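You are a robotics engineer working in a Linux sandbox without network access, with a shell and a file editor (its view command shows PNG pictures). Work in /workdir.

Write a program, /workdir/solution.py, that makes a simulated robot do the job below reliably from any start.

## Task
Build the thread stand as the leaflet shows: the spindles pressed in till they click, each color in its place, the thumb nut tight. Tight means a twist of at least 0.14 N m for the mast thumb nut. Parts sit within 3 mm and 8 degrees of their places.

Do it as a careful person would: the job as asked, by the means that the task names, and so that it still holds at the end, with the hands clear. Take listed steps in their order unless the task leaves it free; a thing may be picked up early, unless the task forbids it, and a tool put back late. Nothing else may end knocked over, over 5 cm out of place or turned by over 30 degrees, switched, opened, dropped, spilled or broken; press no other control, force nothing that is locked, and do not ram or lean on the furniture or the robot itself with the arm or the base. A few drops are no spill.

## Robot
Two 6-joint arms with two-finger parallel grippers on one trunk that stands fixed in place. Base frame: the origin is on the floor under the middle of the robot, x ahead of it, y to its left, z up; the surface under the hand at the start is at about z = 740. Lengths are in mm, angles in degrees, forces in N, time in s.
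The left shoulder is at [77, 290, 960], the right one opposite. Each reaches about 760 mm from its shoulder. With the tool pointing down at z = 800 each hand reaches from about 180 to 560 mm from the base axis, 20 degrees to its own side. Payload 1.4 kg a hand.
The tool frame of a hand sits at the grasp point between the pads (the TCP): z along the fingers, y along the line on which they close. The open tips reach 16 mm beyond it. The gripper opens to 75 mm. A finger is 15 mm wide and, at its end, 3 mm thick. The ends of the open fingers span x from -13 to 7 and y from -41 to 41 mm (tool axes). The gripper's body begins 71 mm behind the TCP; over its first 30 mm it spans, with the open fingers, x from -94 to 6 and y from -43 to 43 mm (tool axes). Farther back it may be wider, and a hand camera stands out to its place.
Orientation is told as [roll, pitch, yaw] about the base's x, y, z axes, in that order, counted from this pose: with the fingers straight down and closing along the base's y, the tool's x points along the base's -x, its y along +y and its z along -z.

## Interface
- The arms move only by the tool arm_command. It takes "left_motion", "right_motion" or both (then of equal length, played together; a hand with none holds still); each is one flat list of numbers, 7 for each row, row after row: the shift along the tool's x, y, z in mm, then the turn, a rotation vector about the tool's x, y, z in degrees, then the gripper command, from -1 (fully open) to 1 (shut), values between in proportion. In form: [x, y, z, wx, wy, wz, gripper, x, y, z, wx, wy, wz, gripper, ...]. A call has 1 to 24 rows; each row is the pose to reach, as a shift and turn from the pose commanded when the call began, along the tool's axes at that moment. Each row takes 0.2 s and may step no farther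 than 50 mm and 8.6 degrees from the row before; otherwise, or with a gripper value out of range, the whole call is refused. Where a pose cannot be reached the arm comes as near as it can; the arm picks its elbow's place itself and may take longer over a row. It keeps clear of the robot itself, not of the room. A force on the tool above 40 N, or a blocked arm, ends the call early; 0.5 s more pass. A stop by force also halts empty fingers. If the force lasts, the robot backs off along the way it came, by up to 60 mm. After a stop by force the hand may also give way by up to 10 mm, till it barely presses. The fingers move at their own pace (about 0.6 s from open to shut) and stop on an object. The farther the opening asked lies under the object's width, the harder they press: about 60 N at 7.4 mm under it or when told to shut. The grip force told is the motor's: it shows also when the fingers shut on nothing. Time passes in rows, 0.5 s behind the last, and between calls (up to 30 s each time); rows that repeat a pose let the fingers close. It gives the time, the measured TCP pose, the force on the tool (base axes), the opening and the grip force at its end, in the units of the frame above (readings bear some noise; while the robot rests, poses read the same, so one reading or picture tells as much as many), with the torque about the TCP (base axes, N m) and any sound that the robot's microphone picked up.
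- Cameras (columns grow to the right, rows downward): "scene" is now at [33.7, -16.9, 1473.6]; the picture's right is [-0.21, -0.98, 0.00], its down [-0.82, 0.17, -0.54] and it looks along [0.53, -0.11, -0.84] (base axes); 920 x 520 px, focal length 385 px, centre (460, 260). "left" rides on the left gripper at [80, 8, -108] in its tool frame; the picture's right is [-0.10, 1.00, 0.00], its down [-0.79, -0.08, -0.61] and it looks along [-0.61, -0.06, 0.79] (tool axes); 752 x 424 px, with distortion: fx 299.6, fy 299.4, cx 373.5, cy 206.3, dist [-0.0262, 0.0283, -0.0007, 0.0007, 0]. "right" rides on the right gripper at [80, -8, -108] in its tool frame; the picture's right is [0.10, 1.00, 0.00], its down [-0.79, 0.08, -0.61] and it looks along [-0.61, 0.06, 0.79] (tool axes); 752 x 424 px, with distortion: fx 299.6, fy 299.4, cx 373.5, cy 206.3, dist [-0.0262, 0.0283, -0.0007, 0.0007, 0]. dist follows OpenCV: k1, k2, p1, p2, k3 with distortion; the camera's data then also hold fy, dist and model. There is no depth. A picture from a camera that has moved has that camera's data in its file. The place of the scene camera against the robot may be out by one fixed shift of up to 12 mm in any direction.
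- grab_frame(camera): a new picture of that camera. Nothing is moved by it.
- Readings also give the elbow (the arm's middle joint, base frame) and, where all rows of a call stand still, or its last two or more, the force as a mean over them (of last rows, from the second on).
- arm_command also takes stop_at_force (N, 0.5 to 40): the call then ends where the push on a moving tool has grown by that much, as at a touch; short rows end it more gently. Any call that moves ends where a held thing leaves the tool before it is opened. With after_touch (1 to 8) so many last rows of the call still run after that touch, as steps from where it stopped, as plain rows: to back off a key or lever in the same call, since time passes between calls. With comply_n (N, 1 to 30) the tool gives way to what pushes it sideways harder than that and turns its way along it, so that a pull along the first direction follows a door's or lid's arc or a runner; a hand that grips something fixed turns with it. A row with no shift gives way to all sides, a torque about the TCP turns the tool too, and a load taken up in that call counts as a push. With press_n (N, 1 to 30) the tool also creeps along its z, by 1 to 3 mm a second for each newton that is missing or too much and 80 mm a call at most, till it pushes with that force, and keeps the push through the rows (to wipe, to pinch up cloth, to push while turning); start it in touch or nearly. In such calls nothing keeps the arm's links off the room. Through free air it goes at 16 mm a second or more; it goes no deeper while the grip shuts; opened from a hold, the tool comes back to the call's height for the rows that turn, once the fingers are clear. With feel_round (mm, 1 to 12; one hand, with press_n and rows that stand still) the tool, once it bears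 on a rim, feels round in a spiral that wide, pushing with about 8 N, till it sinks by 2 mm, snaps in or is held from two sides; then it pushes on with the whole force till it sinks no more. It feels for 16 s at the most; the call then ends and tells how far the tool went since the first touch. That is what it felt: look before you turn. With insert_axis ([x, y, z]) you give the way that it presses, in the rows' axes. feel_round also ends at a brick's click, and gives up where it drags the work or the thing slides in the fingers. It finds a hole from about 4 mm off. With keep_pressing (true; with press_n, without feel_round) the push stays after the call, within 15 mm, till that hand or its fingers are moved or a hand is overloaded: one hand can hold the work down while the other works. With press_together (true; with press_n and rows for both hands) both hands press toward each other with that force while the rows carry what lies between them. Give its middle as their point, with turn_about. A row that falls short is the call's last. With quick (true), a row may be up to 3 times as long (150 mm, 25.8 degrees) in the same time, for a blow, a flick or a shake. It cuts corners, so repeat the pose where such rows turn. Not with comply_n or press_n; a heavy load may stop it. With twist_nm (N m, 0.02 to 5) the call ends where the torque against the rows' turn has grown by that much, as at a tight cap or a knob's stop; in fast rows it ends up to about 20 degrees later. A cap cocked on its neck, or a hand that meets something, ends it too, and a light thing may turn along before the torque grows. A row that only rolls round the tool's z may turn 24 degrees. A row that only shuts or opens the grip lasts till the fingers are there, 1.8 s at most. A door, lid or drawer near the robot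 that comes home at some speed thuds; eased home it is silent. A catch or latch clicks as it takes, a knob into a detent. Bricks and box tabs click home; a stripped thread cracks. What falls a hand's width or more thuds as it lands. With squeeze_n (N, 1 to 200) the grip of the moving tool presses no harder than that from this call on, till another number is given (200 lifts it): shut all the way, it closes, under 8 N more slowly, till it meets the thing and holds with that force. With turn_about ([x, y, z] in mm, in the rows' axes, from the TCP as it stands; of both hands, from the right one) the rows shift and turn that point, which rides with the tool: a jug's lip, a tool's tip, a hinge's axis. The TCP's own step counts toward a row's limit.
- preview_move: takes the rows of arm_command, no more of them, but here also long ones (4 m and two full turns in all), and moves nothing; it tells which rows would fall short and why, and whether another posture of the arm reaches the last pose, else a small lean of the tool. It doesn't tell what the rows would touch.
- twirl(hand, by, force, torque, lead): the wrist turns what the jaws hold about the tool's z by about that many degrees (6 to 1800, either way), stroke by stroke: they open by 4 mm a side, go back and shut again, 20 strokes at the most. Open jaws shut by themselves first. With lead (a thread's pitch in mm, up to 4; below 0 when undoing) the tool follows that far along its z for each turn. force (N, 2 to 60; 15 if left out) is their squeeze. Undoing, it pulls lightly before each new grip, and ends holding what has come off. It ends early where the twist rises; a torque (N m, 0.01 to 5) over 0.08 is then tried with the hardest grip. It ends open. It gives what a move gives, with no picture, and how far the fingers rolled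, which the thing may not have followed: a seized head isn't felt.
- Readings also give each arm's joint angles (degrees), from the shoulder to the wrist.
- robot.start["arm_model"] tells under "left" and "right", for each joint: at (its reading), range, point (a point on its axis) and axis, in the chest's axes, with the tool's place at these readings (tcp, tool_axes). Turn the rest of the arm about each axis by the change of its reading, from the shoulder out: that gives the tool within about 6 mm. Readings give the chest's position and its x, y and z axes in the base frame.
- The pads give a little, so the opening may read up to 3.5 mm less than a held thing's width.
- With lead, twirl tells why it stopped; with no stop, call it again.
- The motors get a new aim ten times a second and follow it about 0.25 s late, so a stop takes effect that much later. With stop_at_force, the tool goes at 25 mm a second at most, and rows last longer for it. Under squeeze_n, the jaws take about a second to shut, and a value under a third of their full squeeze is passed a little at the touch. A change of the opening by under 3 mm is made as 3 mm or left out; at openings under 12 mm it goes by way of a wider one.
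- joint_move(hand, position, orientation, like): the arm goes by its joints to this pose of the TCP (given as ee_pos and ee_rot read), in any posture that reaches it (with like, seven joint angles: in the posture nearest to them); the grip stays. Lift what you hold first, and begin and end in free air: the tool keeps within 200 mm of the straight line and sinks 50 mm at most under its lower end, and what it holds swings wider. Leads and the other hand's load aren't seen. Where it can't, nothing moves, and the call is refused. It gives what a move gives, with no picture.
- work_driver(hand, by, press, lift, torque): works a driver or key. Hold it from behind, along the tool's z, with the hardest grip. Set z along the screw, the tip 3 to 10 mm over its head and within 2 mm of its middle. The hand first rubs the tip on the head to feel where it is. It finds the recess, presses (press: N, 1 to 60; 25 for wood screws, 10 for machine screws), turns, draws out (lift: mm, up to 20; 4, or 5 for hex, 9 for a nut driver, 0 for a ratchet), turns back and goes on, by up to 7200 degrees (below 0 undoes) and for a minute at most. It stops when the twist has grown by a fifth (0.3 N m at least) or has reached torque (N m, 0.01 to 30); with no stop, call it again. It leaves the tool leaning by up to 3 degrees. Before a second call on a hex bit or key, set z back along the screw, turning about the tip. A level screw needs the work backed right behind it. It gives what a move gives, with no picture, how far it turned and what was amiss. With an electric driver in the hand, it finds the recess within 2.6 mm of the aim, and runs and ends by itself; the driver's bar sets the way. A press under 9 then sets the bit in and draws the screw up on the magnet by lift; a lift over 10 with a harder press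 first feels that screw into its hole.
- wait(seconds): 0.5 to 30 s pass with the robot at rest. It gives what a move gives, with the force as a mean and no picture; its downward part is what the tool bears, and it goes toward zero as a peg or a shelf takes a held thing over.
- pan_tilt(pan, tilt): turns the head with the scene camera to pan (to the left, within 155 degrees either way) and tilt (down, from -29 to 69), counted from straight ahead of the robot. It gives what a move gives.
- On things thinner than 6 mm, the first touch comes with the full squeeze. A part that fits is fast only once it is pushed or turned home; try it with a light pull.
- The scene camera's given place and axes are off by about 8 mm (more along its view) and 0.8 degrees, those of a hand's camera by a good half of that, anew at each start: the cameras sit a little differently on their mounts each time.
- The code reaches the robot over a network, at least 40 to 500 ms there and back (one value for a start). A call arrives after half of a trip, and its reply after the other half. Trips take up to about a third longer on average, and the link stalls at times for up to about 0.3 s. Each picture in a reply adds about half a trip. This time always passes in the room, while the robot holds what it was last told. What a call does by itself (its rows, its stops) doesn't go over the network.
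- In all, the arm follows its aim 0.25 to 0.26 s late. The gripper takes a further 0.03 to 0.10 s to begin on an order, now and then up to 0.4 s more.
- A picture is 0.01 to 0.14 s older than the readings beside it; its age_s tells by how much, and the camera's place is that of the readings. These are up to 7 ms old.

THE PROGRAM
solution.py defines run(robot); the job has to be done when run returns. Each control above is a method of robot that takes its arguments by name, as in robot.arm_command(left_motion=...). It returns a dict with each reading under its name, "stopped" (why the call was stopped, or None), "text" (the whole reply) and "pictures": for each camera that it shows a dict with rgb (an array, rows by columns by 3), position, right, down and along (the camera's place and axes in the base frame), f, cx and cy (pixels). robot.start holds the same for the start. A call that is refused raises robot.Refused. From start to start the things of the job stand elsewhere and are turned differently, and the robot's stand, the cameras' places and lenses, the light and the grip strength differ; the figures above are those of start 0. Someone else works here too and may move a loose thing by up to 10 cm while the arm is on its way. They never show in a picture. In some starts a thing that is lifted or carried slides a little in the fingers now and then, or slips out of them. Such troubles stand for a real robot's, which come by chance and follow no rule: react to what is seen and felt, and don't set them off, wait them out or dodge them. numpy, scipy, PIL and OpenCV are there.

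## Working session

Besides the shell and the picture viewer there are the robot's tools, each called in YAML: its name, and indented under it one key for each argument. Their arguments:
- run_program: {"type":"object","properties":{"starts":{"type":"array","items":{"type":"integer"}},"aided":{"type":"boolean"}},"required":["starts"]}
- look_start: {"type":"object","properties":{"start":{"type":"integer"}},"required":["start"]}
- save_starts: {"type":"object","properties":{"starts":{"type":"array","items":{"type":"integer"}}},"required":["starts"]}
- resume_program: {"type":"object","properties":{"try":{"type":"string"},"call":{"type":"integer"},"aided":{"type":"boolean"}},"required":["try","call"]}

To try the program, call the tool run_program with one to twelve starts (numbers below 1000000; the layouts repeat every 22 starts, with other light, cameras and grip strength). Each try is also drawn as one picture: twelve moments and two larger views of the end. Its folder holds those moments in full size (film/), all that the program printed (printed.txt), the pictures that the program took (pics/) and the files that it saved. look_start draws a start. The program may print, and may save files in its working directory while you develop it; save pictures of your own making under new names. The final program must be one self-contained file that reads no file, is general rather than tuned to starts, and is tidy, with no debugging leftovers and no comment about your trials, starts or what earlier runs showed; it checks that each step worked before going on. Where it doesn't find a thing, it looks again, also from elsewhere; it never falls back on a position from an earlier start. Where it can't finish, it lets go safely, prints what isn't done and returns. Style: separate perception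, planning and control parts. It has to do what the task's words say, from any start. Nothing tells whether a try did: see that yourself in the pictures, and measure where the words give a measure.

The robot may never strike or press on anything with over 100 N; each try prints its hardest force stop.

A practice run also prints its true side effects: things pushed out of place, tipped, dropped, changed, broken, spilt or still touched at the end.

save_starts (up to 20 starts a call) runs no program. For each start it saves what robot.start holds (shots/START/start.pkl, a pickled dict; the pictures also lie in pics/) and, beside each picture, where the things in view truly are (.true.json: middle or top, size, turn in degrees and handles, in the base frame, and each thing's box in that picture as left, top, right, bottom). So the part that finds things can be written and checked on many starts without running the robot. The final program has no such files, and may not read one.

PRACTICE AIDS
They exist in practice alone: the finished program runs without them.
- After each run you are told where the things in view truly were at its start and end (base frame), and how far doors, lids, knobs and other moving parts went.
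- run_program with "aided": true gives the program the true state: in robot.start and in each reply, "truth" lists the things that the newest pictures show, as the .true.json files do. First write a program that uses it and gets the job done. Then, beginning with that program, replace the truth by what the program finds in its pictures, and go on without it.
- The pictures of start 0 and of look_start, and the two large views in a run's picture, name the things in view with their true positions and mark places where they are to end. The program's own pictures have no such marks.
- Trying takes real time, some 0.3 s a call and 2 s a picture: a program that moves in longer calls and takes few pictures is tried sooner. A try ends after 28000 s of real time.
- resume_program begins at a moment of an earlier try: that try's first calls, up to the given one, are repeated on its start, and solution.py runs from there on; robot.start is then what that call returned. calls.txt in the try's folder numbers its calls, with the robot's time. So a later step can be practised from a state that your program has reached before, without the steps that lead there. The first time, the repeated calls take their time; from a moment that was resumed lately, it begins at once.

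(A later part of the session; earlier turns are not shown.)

```bash
cd /workdir; cat src/i_survey.py src/j_sight.py
```

```text
from itertools import permutations
import cv2
import numpy as np
from a_geometry import *
from c_things import *
from d_fitting import *
from e_calibration import *
from f_world import *
from tracing import trace

# ======================================================================== perception: surveying the table

BOARD_HEIGHT = 751.0  # in the robot's frame
ZONE = (-290, 310), (-580, 550)  # the table round the board


def shade(rgb):
    return np.log(rgb + 3).mean(-1)


def tint(rgb):
    return -np.diff(np.log(rgb + 3), axis=-1)


def is_green(rgb):
    red_green, green_blue = np.moveaxis(tint(rgb), -1, 0)
    greenness = green_blue - red_green
    return (greenness - np.median(greenness) > 0.12) & (red_green < -0.04)


def is_wood(rgb):
    tints = tint(rgb)
    return norm(tints - np.median(tints, (0, 1)) - (0.12, 0.28)) < 0.16


def ramp(values, low, high):
    return np.clip((values - low) / (high - low), 0, 1)


def is_tinted(rgb, colour):
    return ramp(norm(tint(rgb) - TINTS[colour]) / {None: 0.17, "purple": 0.35}.get(colour, 0.45), 1.5, 0.7)


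def likeness(part, rgb, ground):
    """How well colours suit the part (0 to 1), given the colour of the ground beside them."""
    darkest, lightest = part.kind.shades
    relative = shade(rgb) - shade(ground)
    return is_tinted(rgb, part.colour) * ramp(relative, darkest - 0.2, darkest) * ramp(relative, lightest + 0.3, lightest)


def disc(radius):
    return cv2.getStructuringElement(cv2.MORPH_ELLIPSE, (2 * int(radius) + 1,) * 2)


def colour_match(view, part, T, others):
    """How well the picture has the part's colour where the part would show at T: about 1 if it is there, else 0."""
    nearer = [(shape, where) for shape, where in others if norm(apply(where, shape.middle) - view.eye) < norm(place_of(T) - view.eye)]
    free = ~np.any([view.blocked, *(view.silhouette(*other) for other in nearer)], 0)
    shown = view.silhouette(part.shape, T)
    inside, around = free & (shown > 0), free & (cv2.dilate(shown, disc(14)) > cv2.dilate(shown, disc(4)))
    if inside.sum() < 20 or around.sum() < 20:
        return 0.0
    if part.kind is BOBBIN:
        return is_tinted(view.rgb[inside], "purple").mean() / 0.15
    return likeness(part, view.rgb[inside], np.median(view.rgb[around], 0)).mean() / 0.8


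def changes(view, earlier):
    """For each pixel, how surely something else shows there than in an earlier picture from the same place (0 to 1)."""
    now, then = (np.log(cv2.GaussianBlur(each.rgb, (0, 0), 0.8) + 10) for each in (view, earlier))
    lighting = cv2.medianBlur(np.uint8(np.clip(128.5 + 200 * (now - then), 0, 255)), 61)
    now -= (np.float32(lighting) - 128) / 200
    excess = [np.maximum(a - cv2.dilate(b, None), cv2.erode(b, None) - a) for a, b in ((now, then), (then, now))]
    return ramp(np.max(excess, (0, 3)), 0.04, 0.14) * ((view.blocked | earlier.blocked) == 0)


def seems_moved(view, part):
    """Whether the head's picture has changed where the part lay."""
    shown = view.silhouette(part.shape, part.T) > view.blocked
    return part.backdrop is not None and shown.any() and changes(view, part.backdrop)[shown].mean() > 0.25


def patches(mask, count=12):
    """The rows and columns of the largest connected patches."""
    _, labels, stats, _ = cv2.connectedComponentsWithStats(np.uint8(mask))
    return [np.nonzero(labels == i) for i in 1 + np.argsort(-stats[1:, cv2.CC_STAT_AREA])[:count]]


class Map:
    """A picture laid out flat on a level, as if seen from straight above."""

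    STEP = 2.0

    def __init__(self, view, xs, ys, level=0.0):
        self.view = view
        self.points = np.stack(np.meshgrid(np.arange(*xs, self.STEP), np.arange(*ys, self.STEP), level, indexing="ij"), -1)[:, :, 0]
        self.pixels = view.project(self.points).astype(np.float32)
        self.rgb = self.warp(cv2.GaussianBlur(view.rgb, (0, 0), 0.6))

    def warp(self, image):
        return cv2.remap(np.float32(image), self.pixels, None, cv2.INTER_LINEAR)

    def plates(self, has_colour, length, width):
        """The poses of patches of about this size, with y along their length."""
        for patch in patches(cv2.morphologyEx(np.uint8(has_colour(self.rgb)), cv2.MORPH_OPEN, disc(width / 70))):
            middle, sides, angle = cv2.minAreaRect(np.float32(self.points[patch][:, :2]))
            if 0.65 < max(sides) / length < 1.3 and 0.5 < min(sides) / width < 1.5:
                yield pose(turn_about(Z, (angle + 90 * (sides[0] > sides[1]) + 90) % 180 - 90), (*middle, 0))


class Survey(Map):
    """A map of what stands out from the bare table, board and base, and, given an earlier picture, is new since then."""

    def __init__(self, view, world, earlier=None):
        super().__init__(view, *ZONE)
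        self.world, self.ground = world, np.zeros_like(self.rgb)
        edge, seen = BOARD_PLAN.distance(self.points), self.warp(view.blocked == 0) > 0.99
        base = self.warp(view.silhouette(BASE, world.base, grow=1)) > 0
        for region, core in ((edge <= 0, (edge < -4) & ~base), (edge > 0, (edge > 14) & ~base), (base, base)):
            if (core & seen).sum() > 50:
                self.ground[region] = self._typical(core & seen)[region]
        lighter, recoloured = shade(self.rgb) - shade(self.ground), norm(tint(self.rgb) - tint(self.ground))
        contrast = np.hypot(np.where(base, 0, lighter) / 0.22, recoloured / 0.16)
        self.novelty = ramp(contrast, 0.3, 1.0)
        self.nearness = np.exp(-(edge.clip(0) / 220) ** 2)
        self.counts = seen & ((edge < -3) | (edge > 9) | (lighter > 0) | (contrast > 4))
        if earlier:
            self.novelty = ramp(np.hypot(lighter / 0.22, recoloured / 0.16), 0.3, 1.0) * self.warp(changes(view, earlier))
            self.counts = seen

    def _typical(self, mask):
        """The usual colour round each place, by the places in the mask."""
        weights = np.float32(mask & (norm(tint(self.rgb) - tint(np.median(self.rgb[mask], 0))) < 0.15))[..., None] + 1e-6
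        smooth = cv2.blur(self.rgb * weights, (41, 41)) / cv2.blur(weights, (41, 41))[..., None]
        return np.float32(cv2.medianBlur(np.uint8(np.where(weights > 0.5, self.rgb, smooth).clip(0, 255)), 37))

    def clutter(self):
        """Shapes round the large coloured things that lie beside the board."""
        coloured = (norm(tint(self.rgb)) > 0.55) & (BOARD_PLAN.distance(self.points) > 6)
        shapes = []
        for patch in patches(cv2.morphologyEx(np.uint8(coloured), cv2.MORPH_OPEN, disc(17))):
            points = self.view.on_level(self.pixels[patch], TABLE + 20)[:, :2]
            rim = cv2.approxPolyDP(cv2.convexHull(np.float32(points)), 3, True)[:, 0]
            rings = ((rim, 0), (rim, 20), (rim + 22 * unit(points.mean(0) - rim), 55))
            shapes.append(Shape().hull([(*point, TABLE + z) for ring, z in rings for point in ring]))
        return shapes

    def spots(self, part, count=8):
        """Rough poses at which the part seems to lie among the things that are known, the likeliest first."""
        known = [(RACK, np.eye(4)), (BEARERS, np.eye(4)), *self.world.occluders(part), *self.world.clutter,
                 *self.world.fixtures]
        covered = self.warp(np.any([self.view.silhouette(*thing, grow=1) for thing in known], 0)) > 0
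        weights = np.float32(self.counts & ~covered)
        evidence = np.float32(self.novelty * likeness(part, self.rgb, self.ground) * weights)
        rests, scores = part.kind.usual_rests(), []
        for rest in rests:
            inner = self._footprint(part.shape, rest)
            outer = cv2.dilate(inner, disc(9)) - cv2.dilate(inner, disc(3))
            inside, outside = (cv2.filter2D(evidence, -1, kernel) / (cv2.filter2D(weights, -1, kernel) + 0.25 * kernel.sum())
                               for kernel in (inner, outer))
            scores.append(inside - outside)
        best, which, spots = np.max(scores, 0) * self.nearness, np.argmax(scores, 0), []
        while len(spots) < count and best.max() > 0.08:
            cell = np.unravel_index(best.argmax(), best.shape)
            rest, level = rests[which[cell]], self.world.level_at(self.points[cell])
            middle = self.view.on_level(self.pixels[cell], level + apply(rest, part.shape.middle)[2])
            sharpness, T = self._outlined(part, shifted(rest, (*middle[:2], level)), known)
            spots.append((best[cell] * sharpness, T))
            best[norm(self.points - self.points[cell]) < part.shape.radius / 2 + 18] = 0
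        return best_of(spots, count)

    def _footprint(self, shape, T):
        reach = int(shape.radius / self.STEP) + 10
        kernel = np.zeros((2 * reach + 1,) * 2, np.float32)
        for corners in shape.corners:
            cv2.fillConvexPoly(kernel, cv2.convexHull(np.int32(np.rint(apply(T, corners)[:, 1::-1] / self.STEP + reach))), 1)
        return kernel

    def _outlined(self, part, T, known):
        """How well the part's edges match the picture near T, and the pose at which they do so best."""
        freedom = Freedom(apply(T, part.shape.middle), scatter((10, 10, 0), 0))
        reach = (6 + part.shape.radius / 4) * self.view.scale(freedom.pivot)
        score, twists = search(self.view, [Body(part.shape, T, freedom)], {}, freedom, reach, known, 1.5)
        return score, displaced(T, [freedom], twists)


def find_board(view):
    """The poses of the robot and of the head's camera in the world's frame, from a picture of that camera; or None."""
    bodies = [Body(BOARD, np.eye(4)), Body(MAST.shape, MAST_ON_BEARERS), Body(BAR.shape, BAR_ON_BEARERS),
              *(Body(SPINDLE.shape, seat) for seat in RACK_SEATS)]
    for plate in Map(view, (200, 900), (-650, 650), BOARD_HEIGHT).plates(is_wood, np.ptp(BOARD_Y), np.ptp(BOARD_X)):
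        seen = view.at(inverse(plate @ at(-np.mean(BOARD_X), 0, BOARD_HEIGHT)) @ view.camera)
        seen.freedoms = [Freedom(np.zeros(3), scatter(10, (0.8, 0.8, 1.5)))]
        fit = anchor(seen, bodies, [])
        trace("note", "board", fit.support())
        if fit.support() > 0.4:
            camera = displaced(seen.camera, seen.freedoms, fit.twists)
            R = turn_about(Z, bearing((camera @ inverse(view.camera))[:3, 0]))
            return pose(R, (*(place_of(camera) - R @ view.eye)[:2], -BOARD_HEIGHT)), camera
    return None


def find_base(view, world):
    """The base's pose by a picture from a camera whose pose is known, however the base was moved; or None."""
    guesses = [world.base] + [shifted(plate, support_level(place_of(plate)) * Z) @ pose(turn_about(Z, angle))
                              for plate in Map(view, *ZONE, 14.0).plates(is_green, 220, 113) for angle in (0, 180)
                              if norm(place_of(plate - world.base)) < 200]
    fits = []
    for guess in guesses:
        for angle in (0, -5, 5):
            freedom = Freedom(place_of(guess), scatter((12, 12, 0), (0, 0, 5)))
            bodies = [Body(BASE, guess, freedom)]
            bodies += [Body(part.shape, guess @ inverse(world.base) @ part.T, freedom) for part in world.seated]
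            others = world.occluders(*world.seated)
            start = search(view, bodies, {freedom: np.r_[np.zeros(5), angle]}, freedom, 25 * view.scale(freedom.pivot), others)[1]
            fit = Fit([view], bodies, start, others, (3, 2, 1, 0.6), 2.0)
            fits.append((fit.support(), fit.support(), fit.pose(bodies[0])))
    support, T = best_of(fits, 1)[0]
    trace("note", "base", support, difference(T, np.eye(4)))
    return T if support > 0.5 else None


def read_leaflet(view):
    """The cones' colours from left to right in the leaflet's picture from above, and a shape round the leaflet; or None."""
    flat = Map(view, (BOARD_X[1], 600), ZONE[1], TABLE)
    for patch in patches(cv2.morphologyEx(np.uint8(is_green(flat.rgb)), cv2.MORPH_CLOSE, disc(2)), 4):
        (near, right), (far, left) = np.percentile(flat.points[patch][:, :2], (1, 99), axis=0)
        if not (90 < left - right < 220 and far - near > 40):
            continue
        along, across = (flat.points[..., 0] - near) / (far - near), (left - flat.points[..., 1]) / (left - right)
        thirds = [tint(flat.rgb[(np.abs(along - 0.27) < 0.23) & (np.abs(across - middle) < 0.11)]) for middle in (0.17, 0.5, 0.83)]
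        scores = [(sum(np.percentile(third @ unit(TINTS[colour]), 85) for third, colour in zip(thirds, order)), order)
                  for order in permutations(COLOURS)]
        (runner_up, _), (best, order) = sorted(scores)[-2:]
        trace("note", "leaflet", order, best, runner_up, near, left)
        if best > runner_up + 0.25:
            sheet = [(near + x, y, TABLE + z) for x, z in ((-29, 0), (60, 300), (140, 0)) for y in (right - 50, left + 270)]
            return order, Shape().hull(sheet)
    return None
import numpy as np
from a_geometry import *
from c_things import *
from d_fitting import *
from e_calibration import *
from f_world import *
from i_survey import *
from tracing import trace

# ======================================================================== perception: the parts in the hands' cameras

FOUND = 0.33  # the least share of a part's edges that must show where they should
BLURS = (4, 2, 1.2, 0.8)


def likeliest(view, starts, reach, others, count):
    """The bodies and their twists that match the picture best when slid by up to reach mm."""
    scored = []
    for body, twists in starts:
        freedom = body.freedoms[0]
        score, twists = search(view, [body], twists, freedom, reach * view.scale(freedom.pivot), others)
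        scored.append((score, body, twists))
    return best_of(scored, count)


class Sighting:
    """Pictures from the arms' cameras, placed by the board, the base and what sits on it. Parts can be fitted in."""

    def __init__(self, world, *arms):
        self.world, self.views, self.hands, self.twists = world, [], {}, {}
        self.base = Body(BASE, world.base, Freedom(place_of(world.base), world.base_covariance))
        self.parts = {}
        for part in world.seated:
            self.parts[part] = self.seated_body(part, part.place, part.kind.slack)
        self.landmarks = [Body(BOARD, np.eye(4)), self.base, *self.parts.values()]
        for arm in arms:
            self.add(arm)

    def seated_body(self, part, place, slack):
        host = self.parts[place.host] if place.host else self.base
        T = host.T @ place.offset
        return Body(part.shape, T, Freedom(place_of(T), scatter(*slack)), *host.freedoms)

    @property
    def bodies(self):
        return list(dict.fromkeys([*self.landmarks, *self.parts.values()]))

    def add(self, arm):
        """Takes a picture with the arm's camera, and places it by the landmarks that show in it."""
        view = arm.view()
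        view.occluders = self.world.grippers(arm)
        fit = self._anchor(arm, view)
        if fit.support() < 0.4 and len(fit.matches()) > 150:
            arm.calibration.loosen()
            fit = self._anchor(arm, view)
        holds = fit.support() > 0.3 and len(fit.matches()) > 50
        view.ignored = [body for body in self.landmarks if not holds or fit.support(body) < 0.25]
        if holds:
            self.twists = {**self.twists, **fit.twists}
        self.views.append(view)
        trace("anchor", self, arm, view, fit)

    def _anchor(self, arm, view):
        self.hands[arm] = Freedom(place_of(arm.tool), arm.calibration.spread())
        view.freedoms = [self.hands[arm]]
        skews = [{self.parts[bar].freedoms[0]: np.r_[0, 0, 0, 0, 0, angle]} for bar in self.world.bars for angle in (-4, -2, 2, 4)]
        return anchor(view, self.landmarks, self.world.occluders(*self.world.seated), skews)

    def _others(self, part):
        landmarks = [(body.shape, displaced(body.T, body.freedoms, self.twists)) for body in self.landmarks]
        return self.world.occluders(part, *self.parts) + landmarks

    def find(self, part, guesses, reach, trials=2):
        """Fits the part in, if a view shows it within reach mm of one of the guesses (a body and its twist)."""
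        others = self._others(part)
        starts = [(body, {**self.twists, body.freedoms[0]: twist}) for body, twist in guesses]
        for view in self.views:
            body, fit = max(((body, Fit([view], [body], twists, others, BLURS, 2.0, only=body.freedoms[:1]))
                             for body, twists in [starts[0], *likeliest(view, starts, reach, others, trials)]),
                            key=lambda pair: pair[1].merit)
            trace("find", self, part, body, fit)
            if fit.support() > FOUND:
                self.parts[part], self.twists = body, fit.twists
                return True
        return False

    def fit(self, twists):
        return Fit(self.views, self.bodies, twists, self.world.occluders(*self.parts), (*BLURS, 0.6), 2.5)

    def conclude(self):
        """Fits everything together, and updates the world and the arms' calibration by it."""
        world, fit = self.world, self.fit(self.twists)
        world.base, world.base_covariance = fit.pose(self.base), fit.covariance(self.base.freedoms[0])
        for part, body in self.parts.items():
            part.T = fit.pose(body)
        for bar in world.bars:
            bar.place.offset = pose(turn_about(Z, world.skew_of(bar)), place_of(bar.place.offset))
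        for arm, freedom in self.hands.items():
            if arm.held in self.parts:
                arm.in_hand = inverse(nudged(arm.tool, fit.twists.get(freedom, np.zeros(6)))) @ arm.held.T
            arm.calibration.learn(fit.twists.get(freedom, np.zeros(6)), fit.covariance(freedom))
            arm.update()
        trace("conclude", self, fit)
        return fit


class HeldSighting(Sighting):
    """Pictures of the part in an arm's hand: from that hand's camera, and then from the other's.

    sights are the lines of sight along which both the part and the stand show.
    """

    def __init__(self, world, arm):
        super().__init__(world, arm)
        self.arm, self.part, self.sights = arm, arm.held, []
        pivot, axes, wobble = place_of(arm.tool), axes_of(arm.tool), self.part.kind.wobble
        body = self._body(arm.tool @ arm.as_gripped, (1.5, 0.6, 1.5), (wobble, 5, wobble))
        known, closing = twist_about(pivot, self.part.T, body.T), axes[:, 1]
        self.turns = [np.r_[0, 0, 0, closing * angle] for angle in sorted(steps(16, 4), key=abs)]
        self.has_moved = not self.find(self.part, [(body, known + each) for each in self.turns], 8)
        if self.has_moved:
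            down = unit(closing * closing[2] - Z)
            poses = [pivoted(shifted(self.part.T, drop * down), turn_about(closing, angle), pivot)
                     for drop in (0, 10, 20) for angle in sorted(steps(48, 6), key=abs)]
            if not self.find(self.part, [(self._body(T, (4, 1, 4), (2 * wobble, 5, 2 * wobble)), np.zeros(6)) for T in poses], 10, 5):
                raise Mishap(f"the {self.part.name} doesn't show in the hand")
        self.body = self.parts[self.part]

    def _body(self, T, shift, angle):
        tool = self.arm.tool
        return Body(self.part.shape, T, Freedom(place_of(tool), scatter(shift, angle, axes_of(tool))), self.hands[self.arm])

    def conclude(self):
        """Also notes if a part that could be stood up and taken anew has slid far in the fingers."""
        arm, fit = self.arm, super().conclude()
        arm.has_slid |= self.part.kind.stands and norm(place_of(inverse(arm.in_hand) - inverse(arm.as_gripped))) > 10
        if self.has_moved:
            arm.as_gripped = arm.in_hand
        return fit

    def add_side_view(self, helper):
        self.add(helper)
        view, fit, slide = self.views[-1], self.fit(self.twists), self.body.freedoms[0]
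        if not self.sights or fit.support(self.body, view) < 0.4:
            reach, others = 9 * view.scale(self.part.middle), self._others(self.part)
            scored = [search(view, [self.body], {**self.twists, slide: self.twists[slide] + each}, self.hands[self.arm], reach, others)
                      for each in self.turns]
            fit = max([fit, *map(self.fit, best_of(scored, 2))], key=lambda fit: fit.merit)
        self.twists = fit.twists
        self.sights = [place_of(self.part.T) - view.eye for view in self.views if fit.support(self.body, view) > 0.25
                       and len(fit.matches(view=view)) > len(fit.matches(self.body, view)) + 60]

    @property
    def doubt(self):
        """Within about how many mm the part's place over the stand is known."""
        information = np.eye(3) / 3 ** 2
        for sight in self.sights:
            information += (np.eye(3) - np.outer(unit(sight), unit(sight))) * (600 / norm(sight)) ** 2
        return np.sqrt(np.linalg.eigvalsh(np.linalg.inv(information)[:2, :2]).max())


def lying_body(shape, T, level, doubt, turn_doubt):
    spreads = ((doubt, doubt, 0.4), (0.2, 0.2, turn_doubt)) if level else ((doubt, doubt, 2.0), turn_doubt + 2)
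    return Body(shape, T, Freedom(apply(T, shape.middle), scatter(*spreads)))


def attitudes(world, part):
    """The poses in which a part that was spotted may lie, in groups; each after whether it is level."""
    kind, middle = part.kind, part.middle
    ground = (*middle[:2], world.level_at(middle))
    low = (*middle[:2], min(world.level_at(middle + 0.7 * part.shape.radius * out) for out in heading(np.arange(8) * 45)))
    groups = [(part.level, [part.T])]
    if min(kind.rests):
        flat = min(kind.rests)
        for turns in bearing(axis_of(part.T)) + steps(12, 3) + [[0], [180]]:
            groups.append((True, [kind.resting(ground, flat, azimuth) for azimuth in turns]))
            groups += [(False, [kind.resting(low, flat + slope, azimuth) for azimuth in turns]) for slope in (-25, -10, 10, 25)]
    elif not kind.round:
        for turns in bearing(part.T[:3, 0]) + steps(12, 4) + [[0], [180]]:
            groups += [(True, [kind.resting(ground, tilt, azimuth) for azimuth in turns]) for tilt in (0, 180)]
            groups += [(False, [kind.resting(ground, tilt, azimuth) for azimuth in turns]) for tilt in (-12, 12)]
    else:
        groups += [(True, [kind.resting(ground, tilt, 0)]) for tilt in ((0,) if kind is BOBBIN else (0, 180))]
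        for half in (0, 180):
            groups.append((True, [kind.resting(ground, max(kind.rests), azimuth) for azimuth in range(half, half + 180, 8)]))
            for tilt in range(16, 90 if kind is BOBBIN else 130, 16):
                turns = np.arange(half, half + 180, 16 / np.sin(np.radians(tilt)))
                groups.append((False, [kind.resting(low, tilt, azimuth) for azimuth in turns]))
    return groups


class Candidate:
    """A way in which a spotted part may lie, fitted to all the pictures of it."""

    def __init__(self, world, part, views, body, twists, is_level):
        others = world.occluders(part) + [(BASE, world.base)]
        fit = Fit(views, [body], twists, others, BLURS, 2.0)
        self.body, self.twists, self.is_level, self.T = body, fit.twists, is_level, fit.pose(body)
        self.middle, self.supports = apply(self.T, part.shape.middle), [fit.support(view=view) for view in views]
        solids = [(BASE, world.base), *world.clutter, *((other.shape, other.T) for other in world.placed(part) if other.doubt <= 2)]
        has_room = min(shape.distance(apply(inverse(T), self.middle)) for shape, T in solids) > 2
        is_plausible = has_room and any(colour_match(view.at(displaced(view.camera, view.freedoms, fit.twists)), part, self.T, others) > 0.4
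                                        for view in views)
        weight = (1.15 if is_level else 1) * np.exp(-(norm(self.middle - part.middle) / (35 + part.shape.radius / 2)) ** 2)
        self.evidence = is_plausible * weight * max((fit.matches() - 0.2).sum() - 0.3 * fit.values @ fit.values, 0)


class Recognition:
    """Finds out how a part that was only spotted lies, by pictures from more and more sides."""

    def __init__(self, world, part):
        self.world, self.part, self.views, self.candidates = world, part, [], []

    def add(self, view):
        world, part = self.world, self.part
        others = world.occluders(part) + [(BASE, world.base)]
        starts = [(candidate.body, candidate.twists, candidate.is_level) for candidate in self.candidates[:8]]
        for is_level, poses in attitudes(world, part):
            spreads = scatter((12, 12, 0.6), (0.3, 0.3, 5)) if is_level else scatter((12, 12, 4), 8)
            guesses = [(Body(part.shape, T, Freedom(apply(T, part.shape.middle), spreads)), {}) for T in poses]
            (body, twists), = likeliest(view, guesses, 10 + part.shape.radius / 2, others, 1)
            starts.append((body, Fit([view], [body], twists, others, BLURS, 2.0, only=body.freedoms).twists, is_level))
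        self.views.append(view)
        self.candidates = sorted((Candidate(world, part, self.views, *start) for start in starts), key=lambda each: -each.evidence)
        trace("recognise", self)

    @property
    def best(self):
        return self.candidates[0]

    @property
    def lead(self):
        """By what share the best candidate is ahead of those that truly differ from it."""
        best, widest = self.best, 160 if self.part.kind is BOBBIN else 181
        rivals = [each.evidence for each in self.candidates
                  if 20 < angle_between(axis_of(each.T), axis_of(best.T)) < widest or norm(each.middle - best.middle) > 8]
        return (best.evidence - max(rivals, default=0)) / max(best.evidence, 1)

    @property
    def is_sure(self):
        best = self.best
        if len(self.views) == 1:
            return best.is_level and best.supports[0] > 0.48 and self.lead > 0.2
        is_slender = self.part.shape.radius > 40  # any long edge in the room matches much of such a part
        return sorted(best.supports)[-2] > (0.48 if is_slender else 0.38) and self.lead > (0.08 if len(self.views) == 2 else 0)

    @property
    def is_hopeless(self):
        return not self.best.evidence or max(self.best.supports) < 0.2 + 0.1 * len(self.views)


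def placed_view(world, arm):
    """A new picture from the arm's camera, at its true pose as far as that can be told."""
    sighting = Sighting(world, arm)
    sighting.conclude()
    view = sighting.views[0].at(arm.tool @ arm.mount)
    view.freedoms = [Freedom(place_of(arm.tool), arm.calibration.spread())]
    return view


def see_lying(world, arm, part):
    """Corrects the pose of a loose part by a new picture. Tells whether it is still there."""
    sighting = Sighting(world, arm)
    found = sighting.find(part, [(lying_body(part.shape, part.T, part.level, part.doubt + 1, 2), np.zeros(6))], part.doubt + 8)
    sighting.conclude()
    if found:
        part.doubt = 2.0
    return found


def see_held(world, arm):
    """Corrects how the part lies in the arm's hand."""
    HeldSighting(world, arm).conclude()


def sits_in_place(world, arms, part, place):
    """Whether the part shows in its place about as well as anywhere above it. Where it shows, its pose is corrected."""
    sighting = Sighting(world, *arms)
    loose, home = (sighting.seated_body(part, place, slack) for slack in (((2, 2, 8), 3), ((0.7, 0.7, 0.7), 2)))
    guesses = [(loose, np.r_[0, 0, height, 0, 0, 0]) for height in np.arange(0, part.kind.entry + 1, 4)]
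    if not sighting.find(part, guesses, 3):
        return False
    fit = sighting.conclude()
    part.level, part.doubt = False, 2.0
    others = world.occluders(part) + [(BASE, world.base)]
    at_home = Fit(sighting.views, [home], fit.twists, others, BLURS[1:], 2.5, only=home.freedoms[:1])
    miss = difference(part.T, world.pose_of(place))
    trace("note", "seated", part.name, miss, fit.support(loose), at_home.support(), difference(at_home.pose(home), world.pose_of(place)))
    return norm(miss[:2]) < 3 and norm(miss[3:5]) < 7 and (abs(miss[2]) < 2 or at_home.support() > fit.support(loose) - 0.06)


def seen_in_place(world, arm):
    """The seated parts that show in their places in a new picture."""
    sighting = Sighting(world, arm)
    fit = sighting.conclude()
    trace("note", "shown", [(part.name, round(fit.support(body), 2)) for part, body in sighting.parts.items()])
    return [part for part, body in sighting.parts.items() if fit.support(body) > 0.25]


def see_stand(world, arm, part=None):
    """Updates the arm's calibration and the stand's pose. Tells whether the seated part, or the base, shows."""
    sighting = Sighting(world, arm)
    return sighting.conclude().support(sighting.parts[part] if part else sighting.base) > FOUND
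```

```bash
cd /workdir; cat src/k_handling.py src/h_control.py
```

```text
from contextlib import suppress
import numpy as np
from a_geometry import *
from c_things import *
from f_world import *
from g_planning import *
from h_control import *
from j_sight import *
from tracing import trace

# ======================================================================== control: handling the parts

HOVER = 7.0


def parking_reading(arm):
    return tool_pose((220, 430 * arm.side, 1010), 25 * arm.side)


def travel(world, arm, T):
    posture = arm.postures_for(T)
    route = arm.chain.slack(posture) > -1 and plan_route(arm, world, posture)
    if not route:
        raise Mishap(f"the {arm.name} arm has no free way")
    arm.follow(route)


def park(world, arm):
    if norm(place_of(arm.reading) - place_of(parking_reading(arm))) > 20:
        travel(world, arm, arm.calibration.true_pose(parking_reading(arm)))


def other_arm(world, arm):
    return next(other for other in world.arms if other is not arm)


def post_lookout(world, arms, target, **wishes):
    """Sends the arm that is best placed for it to look at the target. Gives that arm, or None."""
    plans = [plan for arm in arms for plan in plan_lookout(arm, world, target, **wishes)]
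    for cost, arm, tool in sorted(plans, key=lambda plan: plan[0])[:30:3]:
        route = plan_route(arm, world, arm.postures_for(tool))
        trace("lookout", arm, cost, tool, route)
        if route:
            arm.follow(route)
            return arm
    return None


def rock_flat(arm, grip):
    """Rocks the fingers on a bar that they hold by its corners, pressing it on its support, till it lies flat on the pads."""
    for angle in (4, 7, 10):
        if arm.opening > grip.width + 1:
            turns = np.outer(angle * np.sin(np.linspace(0, 2 * np.pi, 13)), arm.aim[:3, 1])
            arm.must_play(np.r_[arm.loaded(nudged(arm.aim, np.c_[0 * turns, turns]), -4 * Z), [arm.aim]])
            trace("note", "rocked", angle, arm.opening)


def take(world, part, transfer, rise=LIFT):
    """Grips the part as planned and lifts it."""
    arm, grip, planned = transfer.arm, transfer.grip, part.middle
    park(world, other_arm(world, arm))
    arm.release_opening = opening_for(part.kind, grip)
    arm.open_to(arm.release_opening)
    travel(world, arm, backed(part.T @ transfer.tool_on_part, BACK_OFF))
    for distance in (18, 3):
        if not see_lying(world, arm, part) or norm(part.middle - planned) > 14:
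            part.doubt = 12.0
            arm.glide(backed(arm.tool, 30))
            raise Mishap(f"the {part.name} isn't where it was")
        arm.glide(backed(part.T @ transfer.tool_on_part, distance), pace=5.0)
    tool = part.T @ transfer.tool_on_part
    arm.settle(tool, across=1.0, along=1.2)
    arm.close(part.kind.squeeze)
    trace("closed", arm, part, tool)
    if grip.twist:
        rock_flat(arm, grip)
    if not grip.fits(arm.opening):
        part.doubt = 8.0
        part.shunned.append(grip)
        arm.open_to(arm.release_opening)
        arm.glide(backed(tool, BACK_OFF))
        raise Mishap(f"the fingers missed the {part.name}")
    off = difference(inverse(arm.tool) @ tool, np.eye(4)) * (1, 0, 1, 0, 1, 0)
    arm.hold(part, nudged(np.eye(4), off) @ inverse(grip.holding))
    arm.shift(rise * Z, pace=5.0)
    if transfer.final:
        see_held(world, arm)
        check_grip(arm)


def check_grip(arm):
    if arm.has_slid:
        raise Mishap(f"the {arm.held.name} has slid in the fingers")


def let_go(arm):
    """Opens the fingers round what they hold, and backs off."""
    arm.relax()
    arm.held = None
    arm.open_to(arm.release_opening)
    arm.glide(backed(arm.tool, BACK_OFF), pace=6.0)


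def height_over(goal, T):
    return (place_of(T) - place_of(goal)) @ axis_of(goal)


def raised(goal, height):
    return shifted(goal, height * axis_of(goal))


def carry_over(world, arm, goal, rise):
    """Brings the held part to rise mm over the goal, turned as suits the arm."""
    goal = plan_placing(arm, world, goal, rise)
    if goal is None:
        raise Mishap(f"the {arm.held.name} lies badly in the hand")
    travel(world, arm, raised(goal, rise) @ inverse(arm.in_hand))


def set_down(world, arm, goal):
    """Puts the held part down on a level support."""
    part = arm.held
    goal = plan_placing(arm, world, goal, LIFT)
    if goal is None:
        raise Mishap(f"the {part.name} lies badly in the hand")
    travel(world, arm, shifted(goal, LIFT * Z) @ inverse(arm.in_hand))
    with suppress(Mishap):
        see_held(world, arm)
    goal = part.kind.like(goal, part.T)
    arm.glide(shifted(goal, HOVER * Z) @ inverse(arm.in_hand), pace=5.0)
    arm.settle(shifted(goal, 5 * Z), across=2.0)
    arm.shift(-9 * Z, pace=2.0)
    let_go(arm)
    part.doubt = 8.0
    trace("set_down", part)


def put_aside(world, arm, is_urgent=True):
    """Puts the held part down at a free spot. Unless that is urgent, it is kept if it can't be laid at rest."""
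    goal = plan_parting(arm, world, is_urgent)
    if goal is not None:
        set_down(world, arm, goal)
    elif is_urgent:
        raise Mishap(f"the {arm.held.name} can't be put down")


def withdraw(world, arm):
    """Takes the hand, and what it holds, clear of whatever it is near."""
    solids = [(BASE, world.base), (BOARD, np.eye(4)), (TABLE_TOP, np.eye(4)), *world.occluders(arm.held)]

    def room(shape, T):
        return min(shape.gaps(T[None], *solid)[0] for solid in solids)

    if arm.held:
        rise = next((rise for rise in range(0, 90, 5) if room(arm.held.shape, shifted(arm.held.T, rise * Z)) > 5), 0)
        if rise:
            arm.glide(shifted(arm.tool, rise * Z), pace=4.0)
    elif room(arm.shape, arm.tool) < 10:
        arm.open_to(max(arm.opening, arm.release_opening))
        arm.glide(backed(arm.tool, BACK_OFF), pace=6.0)
import numpy as np
from scipy.spatial.transform import Rotation
from a_geometry import *
from b_kinematics import *
from c_things import *
from d_fitting import *
from e_calibration import *
from f_world import *

# ======================================================================== control: the arms


class Link:
    """The robot's controls, its latest readings, and what its microphone picked up."""

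    def __init__(self, robot):
        self.robot, self.readings, self.arms, self.heard = robot, robot.start, [], []

    def call(self, name, **arguments):
        try:
            reply = getattr(self.robot, name)(**arguments)
        except self.robot.Refused as refusal:
            raise Mishap(f"{name} was refused: {refusal}")
        self.heard += [line for line in reply["text"].splitlines() if line.startswith("heard")]
        if "left_ee_pos" in reply:
            self.readings = reply
            for arm in self.arms:
                arm.update()
        return reply

    def view(self, camera):
        return View(self.call("grab_frame", camera=camera)["pictures"][camera])


class Head:
    """The camera on the robot's head, and its pose in the world's frame."""

    def __init__(self, link, camera):
        self.link, self.camera = link, camera

    def view(self):
        """A picture with the arms masked out."""
        view = self.link.view("scene")
        view.camera = self.camera
        for arm in self.link.arms:
            for body in arm.bodies:
                view.blocked |= view.silhouette(*body, grow=8)
        return view


class Arm:
    """One arm with its gripper and camera. Poses are true poses in the world's frame, but for the reading and the aim."""

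    STIFFNESS = np.array([80, 80, 80, 10, 10, 10.0])  # of the joints, in N m per radian

    def __init__(self, link, name):
        self.link, self.name = link, name
        self.side = 1 if name == "left" else -1
        self.chain, self.mount = Chain(self.side), camera_mount(self.side)
        self.held, self.in_hand, self.as_gripped, self.held_width, self.has_slid = None, None, None, 0.0, False
        self.release_opening = FULL_OPENING
        self.aim, self.grip = self._reading(), -1.0
        self.calibration = Calibration(self.chain, np.eye(4), self.chain.solve(self.aim))
        self.update()
        link.arms.append(self)

    def read(self, key):
        return np.array(self.link.readings[f"{self.name}_{key}"], float)

    def _reading(self):
        return pose(Rotation.from_euler("xyz", self.read("ee_rot"), degrees=True).as_matrix() @ DOWN, self.read("ee_pos"))

    def update(self):
        self.reading, self.opening = self._reading(), float(self.read("grip_width"))
        self.posture = self.chain.nearest(self.reading)
        self.calibration.follow(self.posture)
        self.tool = self.calibration.true_pose(self.reading)
        if self.held:
            self.held.T = self.tool @ self.in_hand

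    def hold(self, part, in_hand):
        self.held, self.in_hand, self.as_gripped, self.held_width, self.has_slid = part, in_hand, in_hand, self.opening, False
        self.update()

    def check_hold(self):
        if self.held and self.opening < self.held_width / 3:
            part, self.held = self.held, None
            part.lose()
            raise Mishap(f"the {part.name} slipped out of the {self.name} hand")

    @property
    def shape(self):
        return hand_shape(self.side, round(self.opening))

    @property
    def bodies(self):
        """The hand and the forearm: their shapes and poses."""
        elbow, wrist = apply(self.calibration.robot_base, self.chain.forward(self.posture)[1][2:4])
        return [(self.shape, self.tool), (FOREARM, pose(swing(Z, wrist - elbow), elbow))]

    @property
    def shoulder(self):
        return apply(self.calibration.robot_base, self.chain.points[0])

    def postures_for(self, tools):
        return self.chain.solve(self.calibration.reading_for(tools, rounds=2))

    def tools_at(self, postures):
        return nudged(self.calibration.robot_base @ self.chain.forward(postures)[0], self.calibration.error(postures))

    def view(self):
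        """A picture from the hand's camera, with the gripper masked out."""
        view = self.link.view(self.name)
        view.camera = self.tool @ self.mount
        view.blocked |= view.silhouette(gripper_shape(round(self.opening)), self.tool, grow=3)
        return view

    def play(self, aims, **options):
        """Sends the arm through these aims, one row each. Gives the reason if it was stopped on the way."""
        aims = self.chain.forward(self.chain.nearest(np.asarray(aims)))[0]
        for first in range(0, len(aims), 24):
            stopped = self._send(inverse(self.aim) @ aims[first:first + 24], **options)
            self.aim = aims[first:first + 24][-1]
            if stopped:
                if self.held:
                    self._send(pose(p=np.zeros((4, 3))))  # fingers that have lost their hold shut meanwhile
                self.aim = self.reading
                self.jump(self.reading)
            self.check_hold()
            if stopped:
                return stopped
        return None

    def _send(self, rows, **options):
        rows = np.c_[place_of(rows), turn_of(axes_of(rows)), np.full(len(rows), self.grip)]
        reply = self.link.call("arm_command", **{self.name + "_motion": rows.ravel().tolist()}, **options)
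        return reply["stopped"] or ("a pose is out of reach" if "out of reach" in reply["text"] else None)

    def must_play(self, aims, **options):
        stopped = self.play(aims, **options)
        if stopped:
            raise Mishap(f"the {self.name} arm was stopped: {stopped}")

    def jump(self, reading):
        """Goes by the joints to a reading, which also makes the commanded pose known exactly."""
        q = self.chain.nearest(reading)
        reading = self.chain.forward(q)[0]
        angles = Rotation.from_matrix(axes_of(reading) @ DOWN).as_euler("xyz", degrees=True)
        reply = self.link.call("joint_move", hand=self.name, position=place_of(reading).tolist(),
                               orientation=angles.tolist(), like=[q[0], q[1], 0.0, *q[2:]])
        self.aim = self.reading if reply["stopped"] else reading

    def follow(self, route):
        """Goes through the postures after the first, straight in the joints."""
        start = self.chain.nearest(self.aim)
        for end in route[1:]:
            way = self.chain.forward(np.linspace(start, end, 21))[0]
            moves = difference(way[1:], way[:-1])
            length = 20 * max(norm(moves[:, :3]).max() / 40, norm(moves[:, 3:]).max() / 7.5)
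            pieces = int(length / 14) + 1
            shares = np.concatenate([(piece + eased(length / pieces)) / pieces for piece in range(pieces)])
            for postures in np.split(start + np.outer(shares, end - start), pieces):
                self.must_play(self.chain.forward(postures)[0])
            start = end

    def nudge(self, twist, pace=8.0):
        """Moves the aim by a twist in the robot's axes, in rows of pace mm at most."""
        shares = eased(max(norm(twist[:3]), 4 * norm(twist[3:])) / pace)
        self.must_play(nudged(self.aim, np.outer(shares, twist)))

    def glide(self, T, pace=8.0):
        """Sends the tool straight to T."""
        self.nudge(difference(self.calibration.reading_for(T), self.aim), pace)

    def relax(self):
        """Takes the push off what the hand touches."""
        self.nudge(difference(self.reading, self.aim), pace=5.0)

    @property
    def lead(self):
        """The pose that fine moves go by: that of the held part, else that of the tool."""
        return self.held.T if self.held else self.tool

    def correct(self, twist, pace=3.0):
        """Moves the aim by as much as should give the lead this twist."""
        target = moved(self.tool, twist, place_of(self.lead))
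        self.nudge(difference(self.calibration.reading_for(target), self.reading), pace)

    def shift(self, by, pace=8.0):
        self.correct(np.r_[by, 0, 0, 0], pace)

    def settle(self, T, across=0.6, along=2.0, tries=6):
        """Corrects the aim till the lead is at T."""
        for _ in range(tries):
            miss = difference(T, self.lead)
            if norm(miss[:2]) < across and abs(miss[2]) < along and norm(miss[3:]) < 0.8:
                break
            self.correct(miss * (0.8, 0.8, 0.6, 0.7, 0.7, 0.7))

    def loaded(self, aims, forces):
        """The aims at which the soft joints push with these forces while the lead stays where the given aims have it."""
        q = self.chain.nearest(aims)
        T, points, axes = self.chain.forward(q)
        levers = np.cross(axes, place_of(T @ inverse(self.tool) @ self.lead)[..., None, :] - points) / 1000
        torques = (levers * (forces @ axes_of(self.calibration.robot_base))[..., None, :]).sum(-1)
        return self.chain.forward(q + np.degrees(torques / self.STIFFNESS))[0]

    def open_to(self, opening, then=()):
        self.grip = float(np.clip(1 - 2 * opening / FULL_OPENING, -1, 1))
        self.must_play([self.aim, *then])

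    def close(self, force, then=()):
        self.grip = 1.0
        self.must_play([self.aim, self.aim, *then], squeeze_n=force)

    def close_and_twist(self, force, aims, torque):
        """Grips and goes through the aims. Tells whether the torque against their turn grew to this."""
        self.grip = 1.0
        return "torque" in (self.play([self.aim, self.aim, *aims], squeeze_n=force, twist_nm=torque) or "")
```

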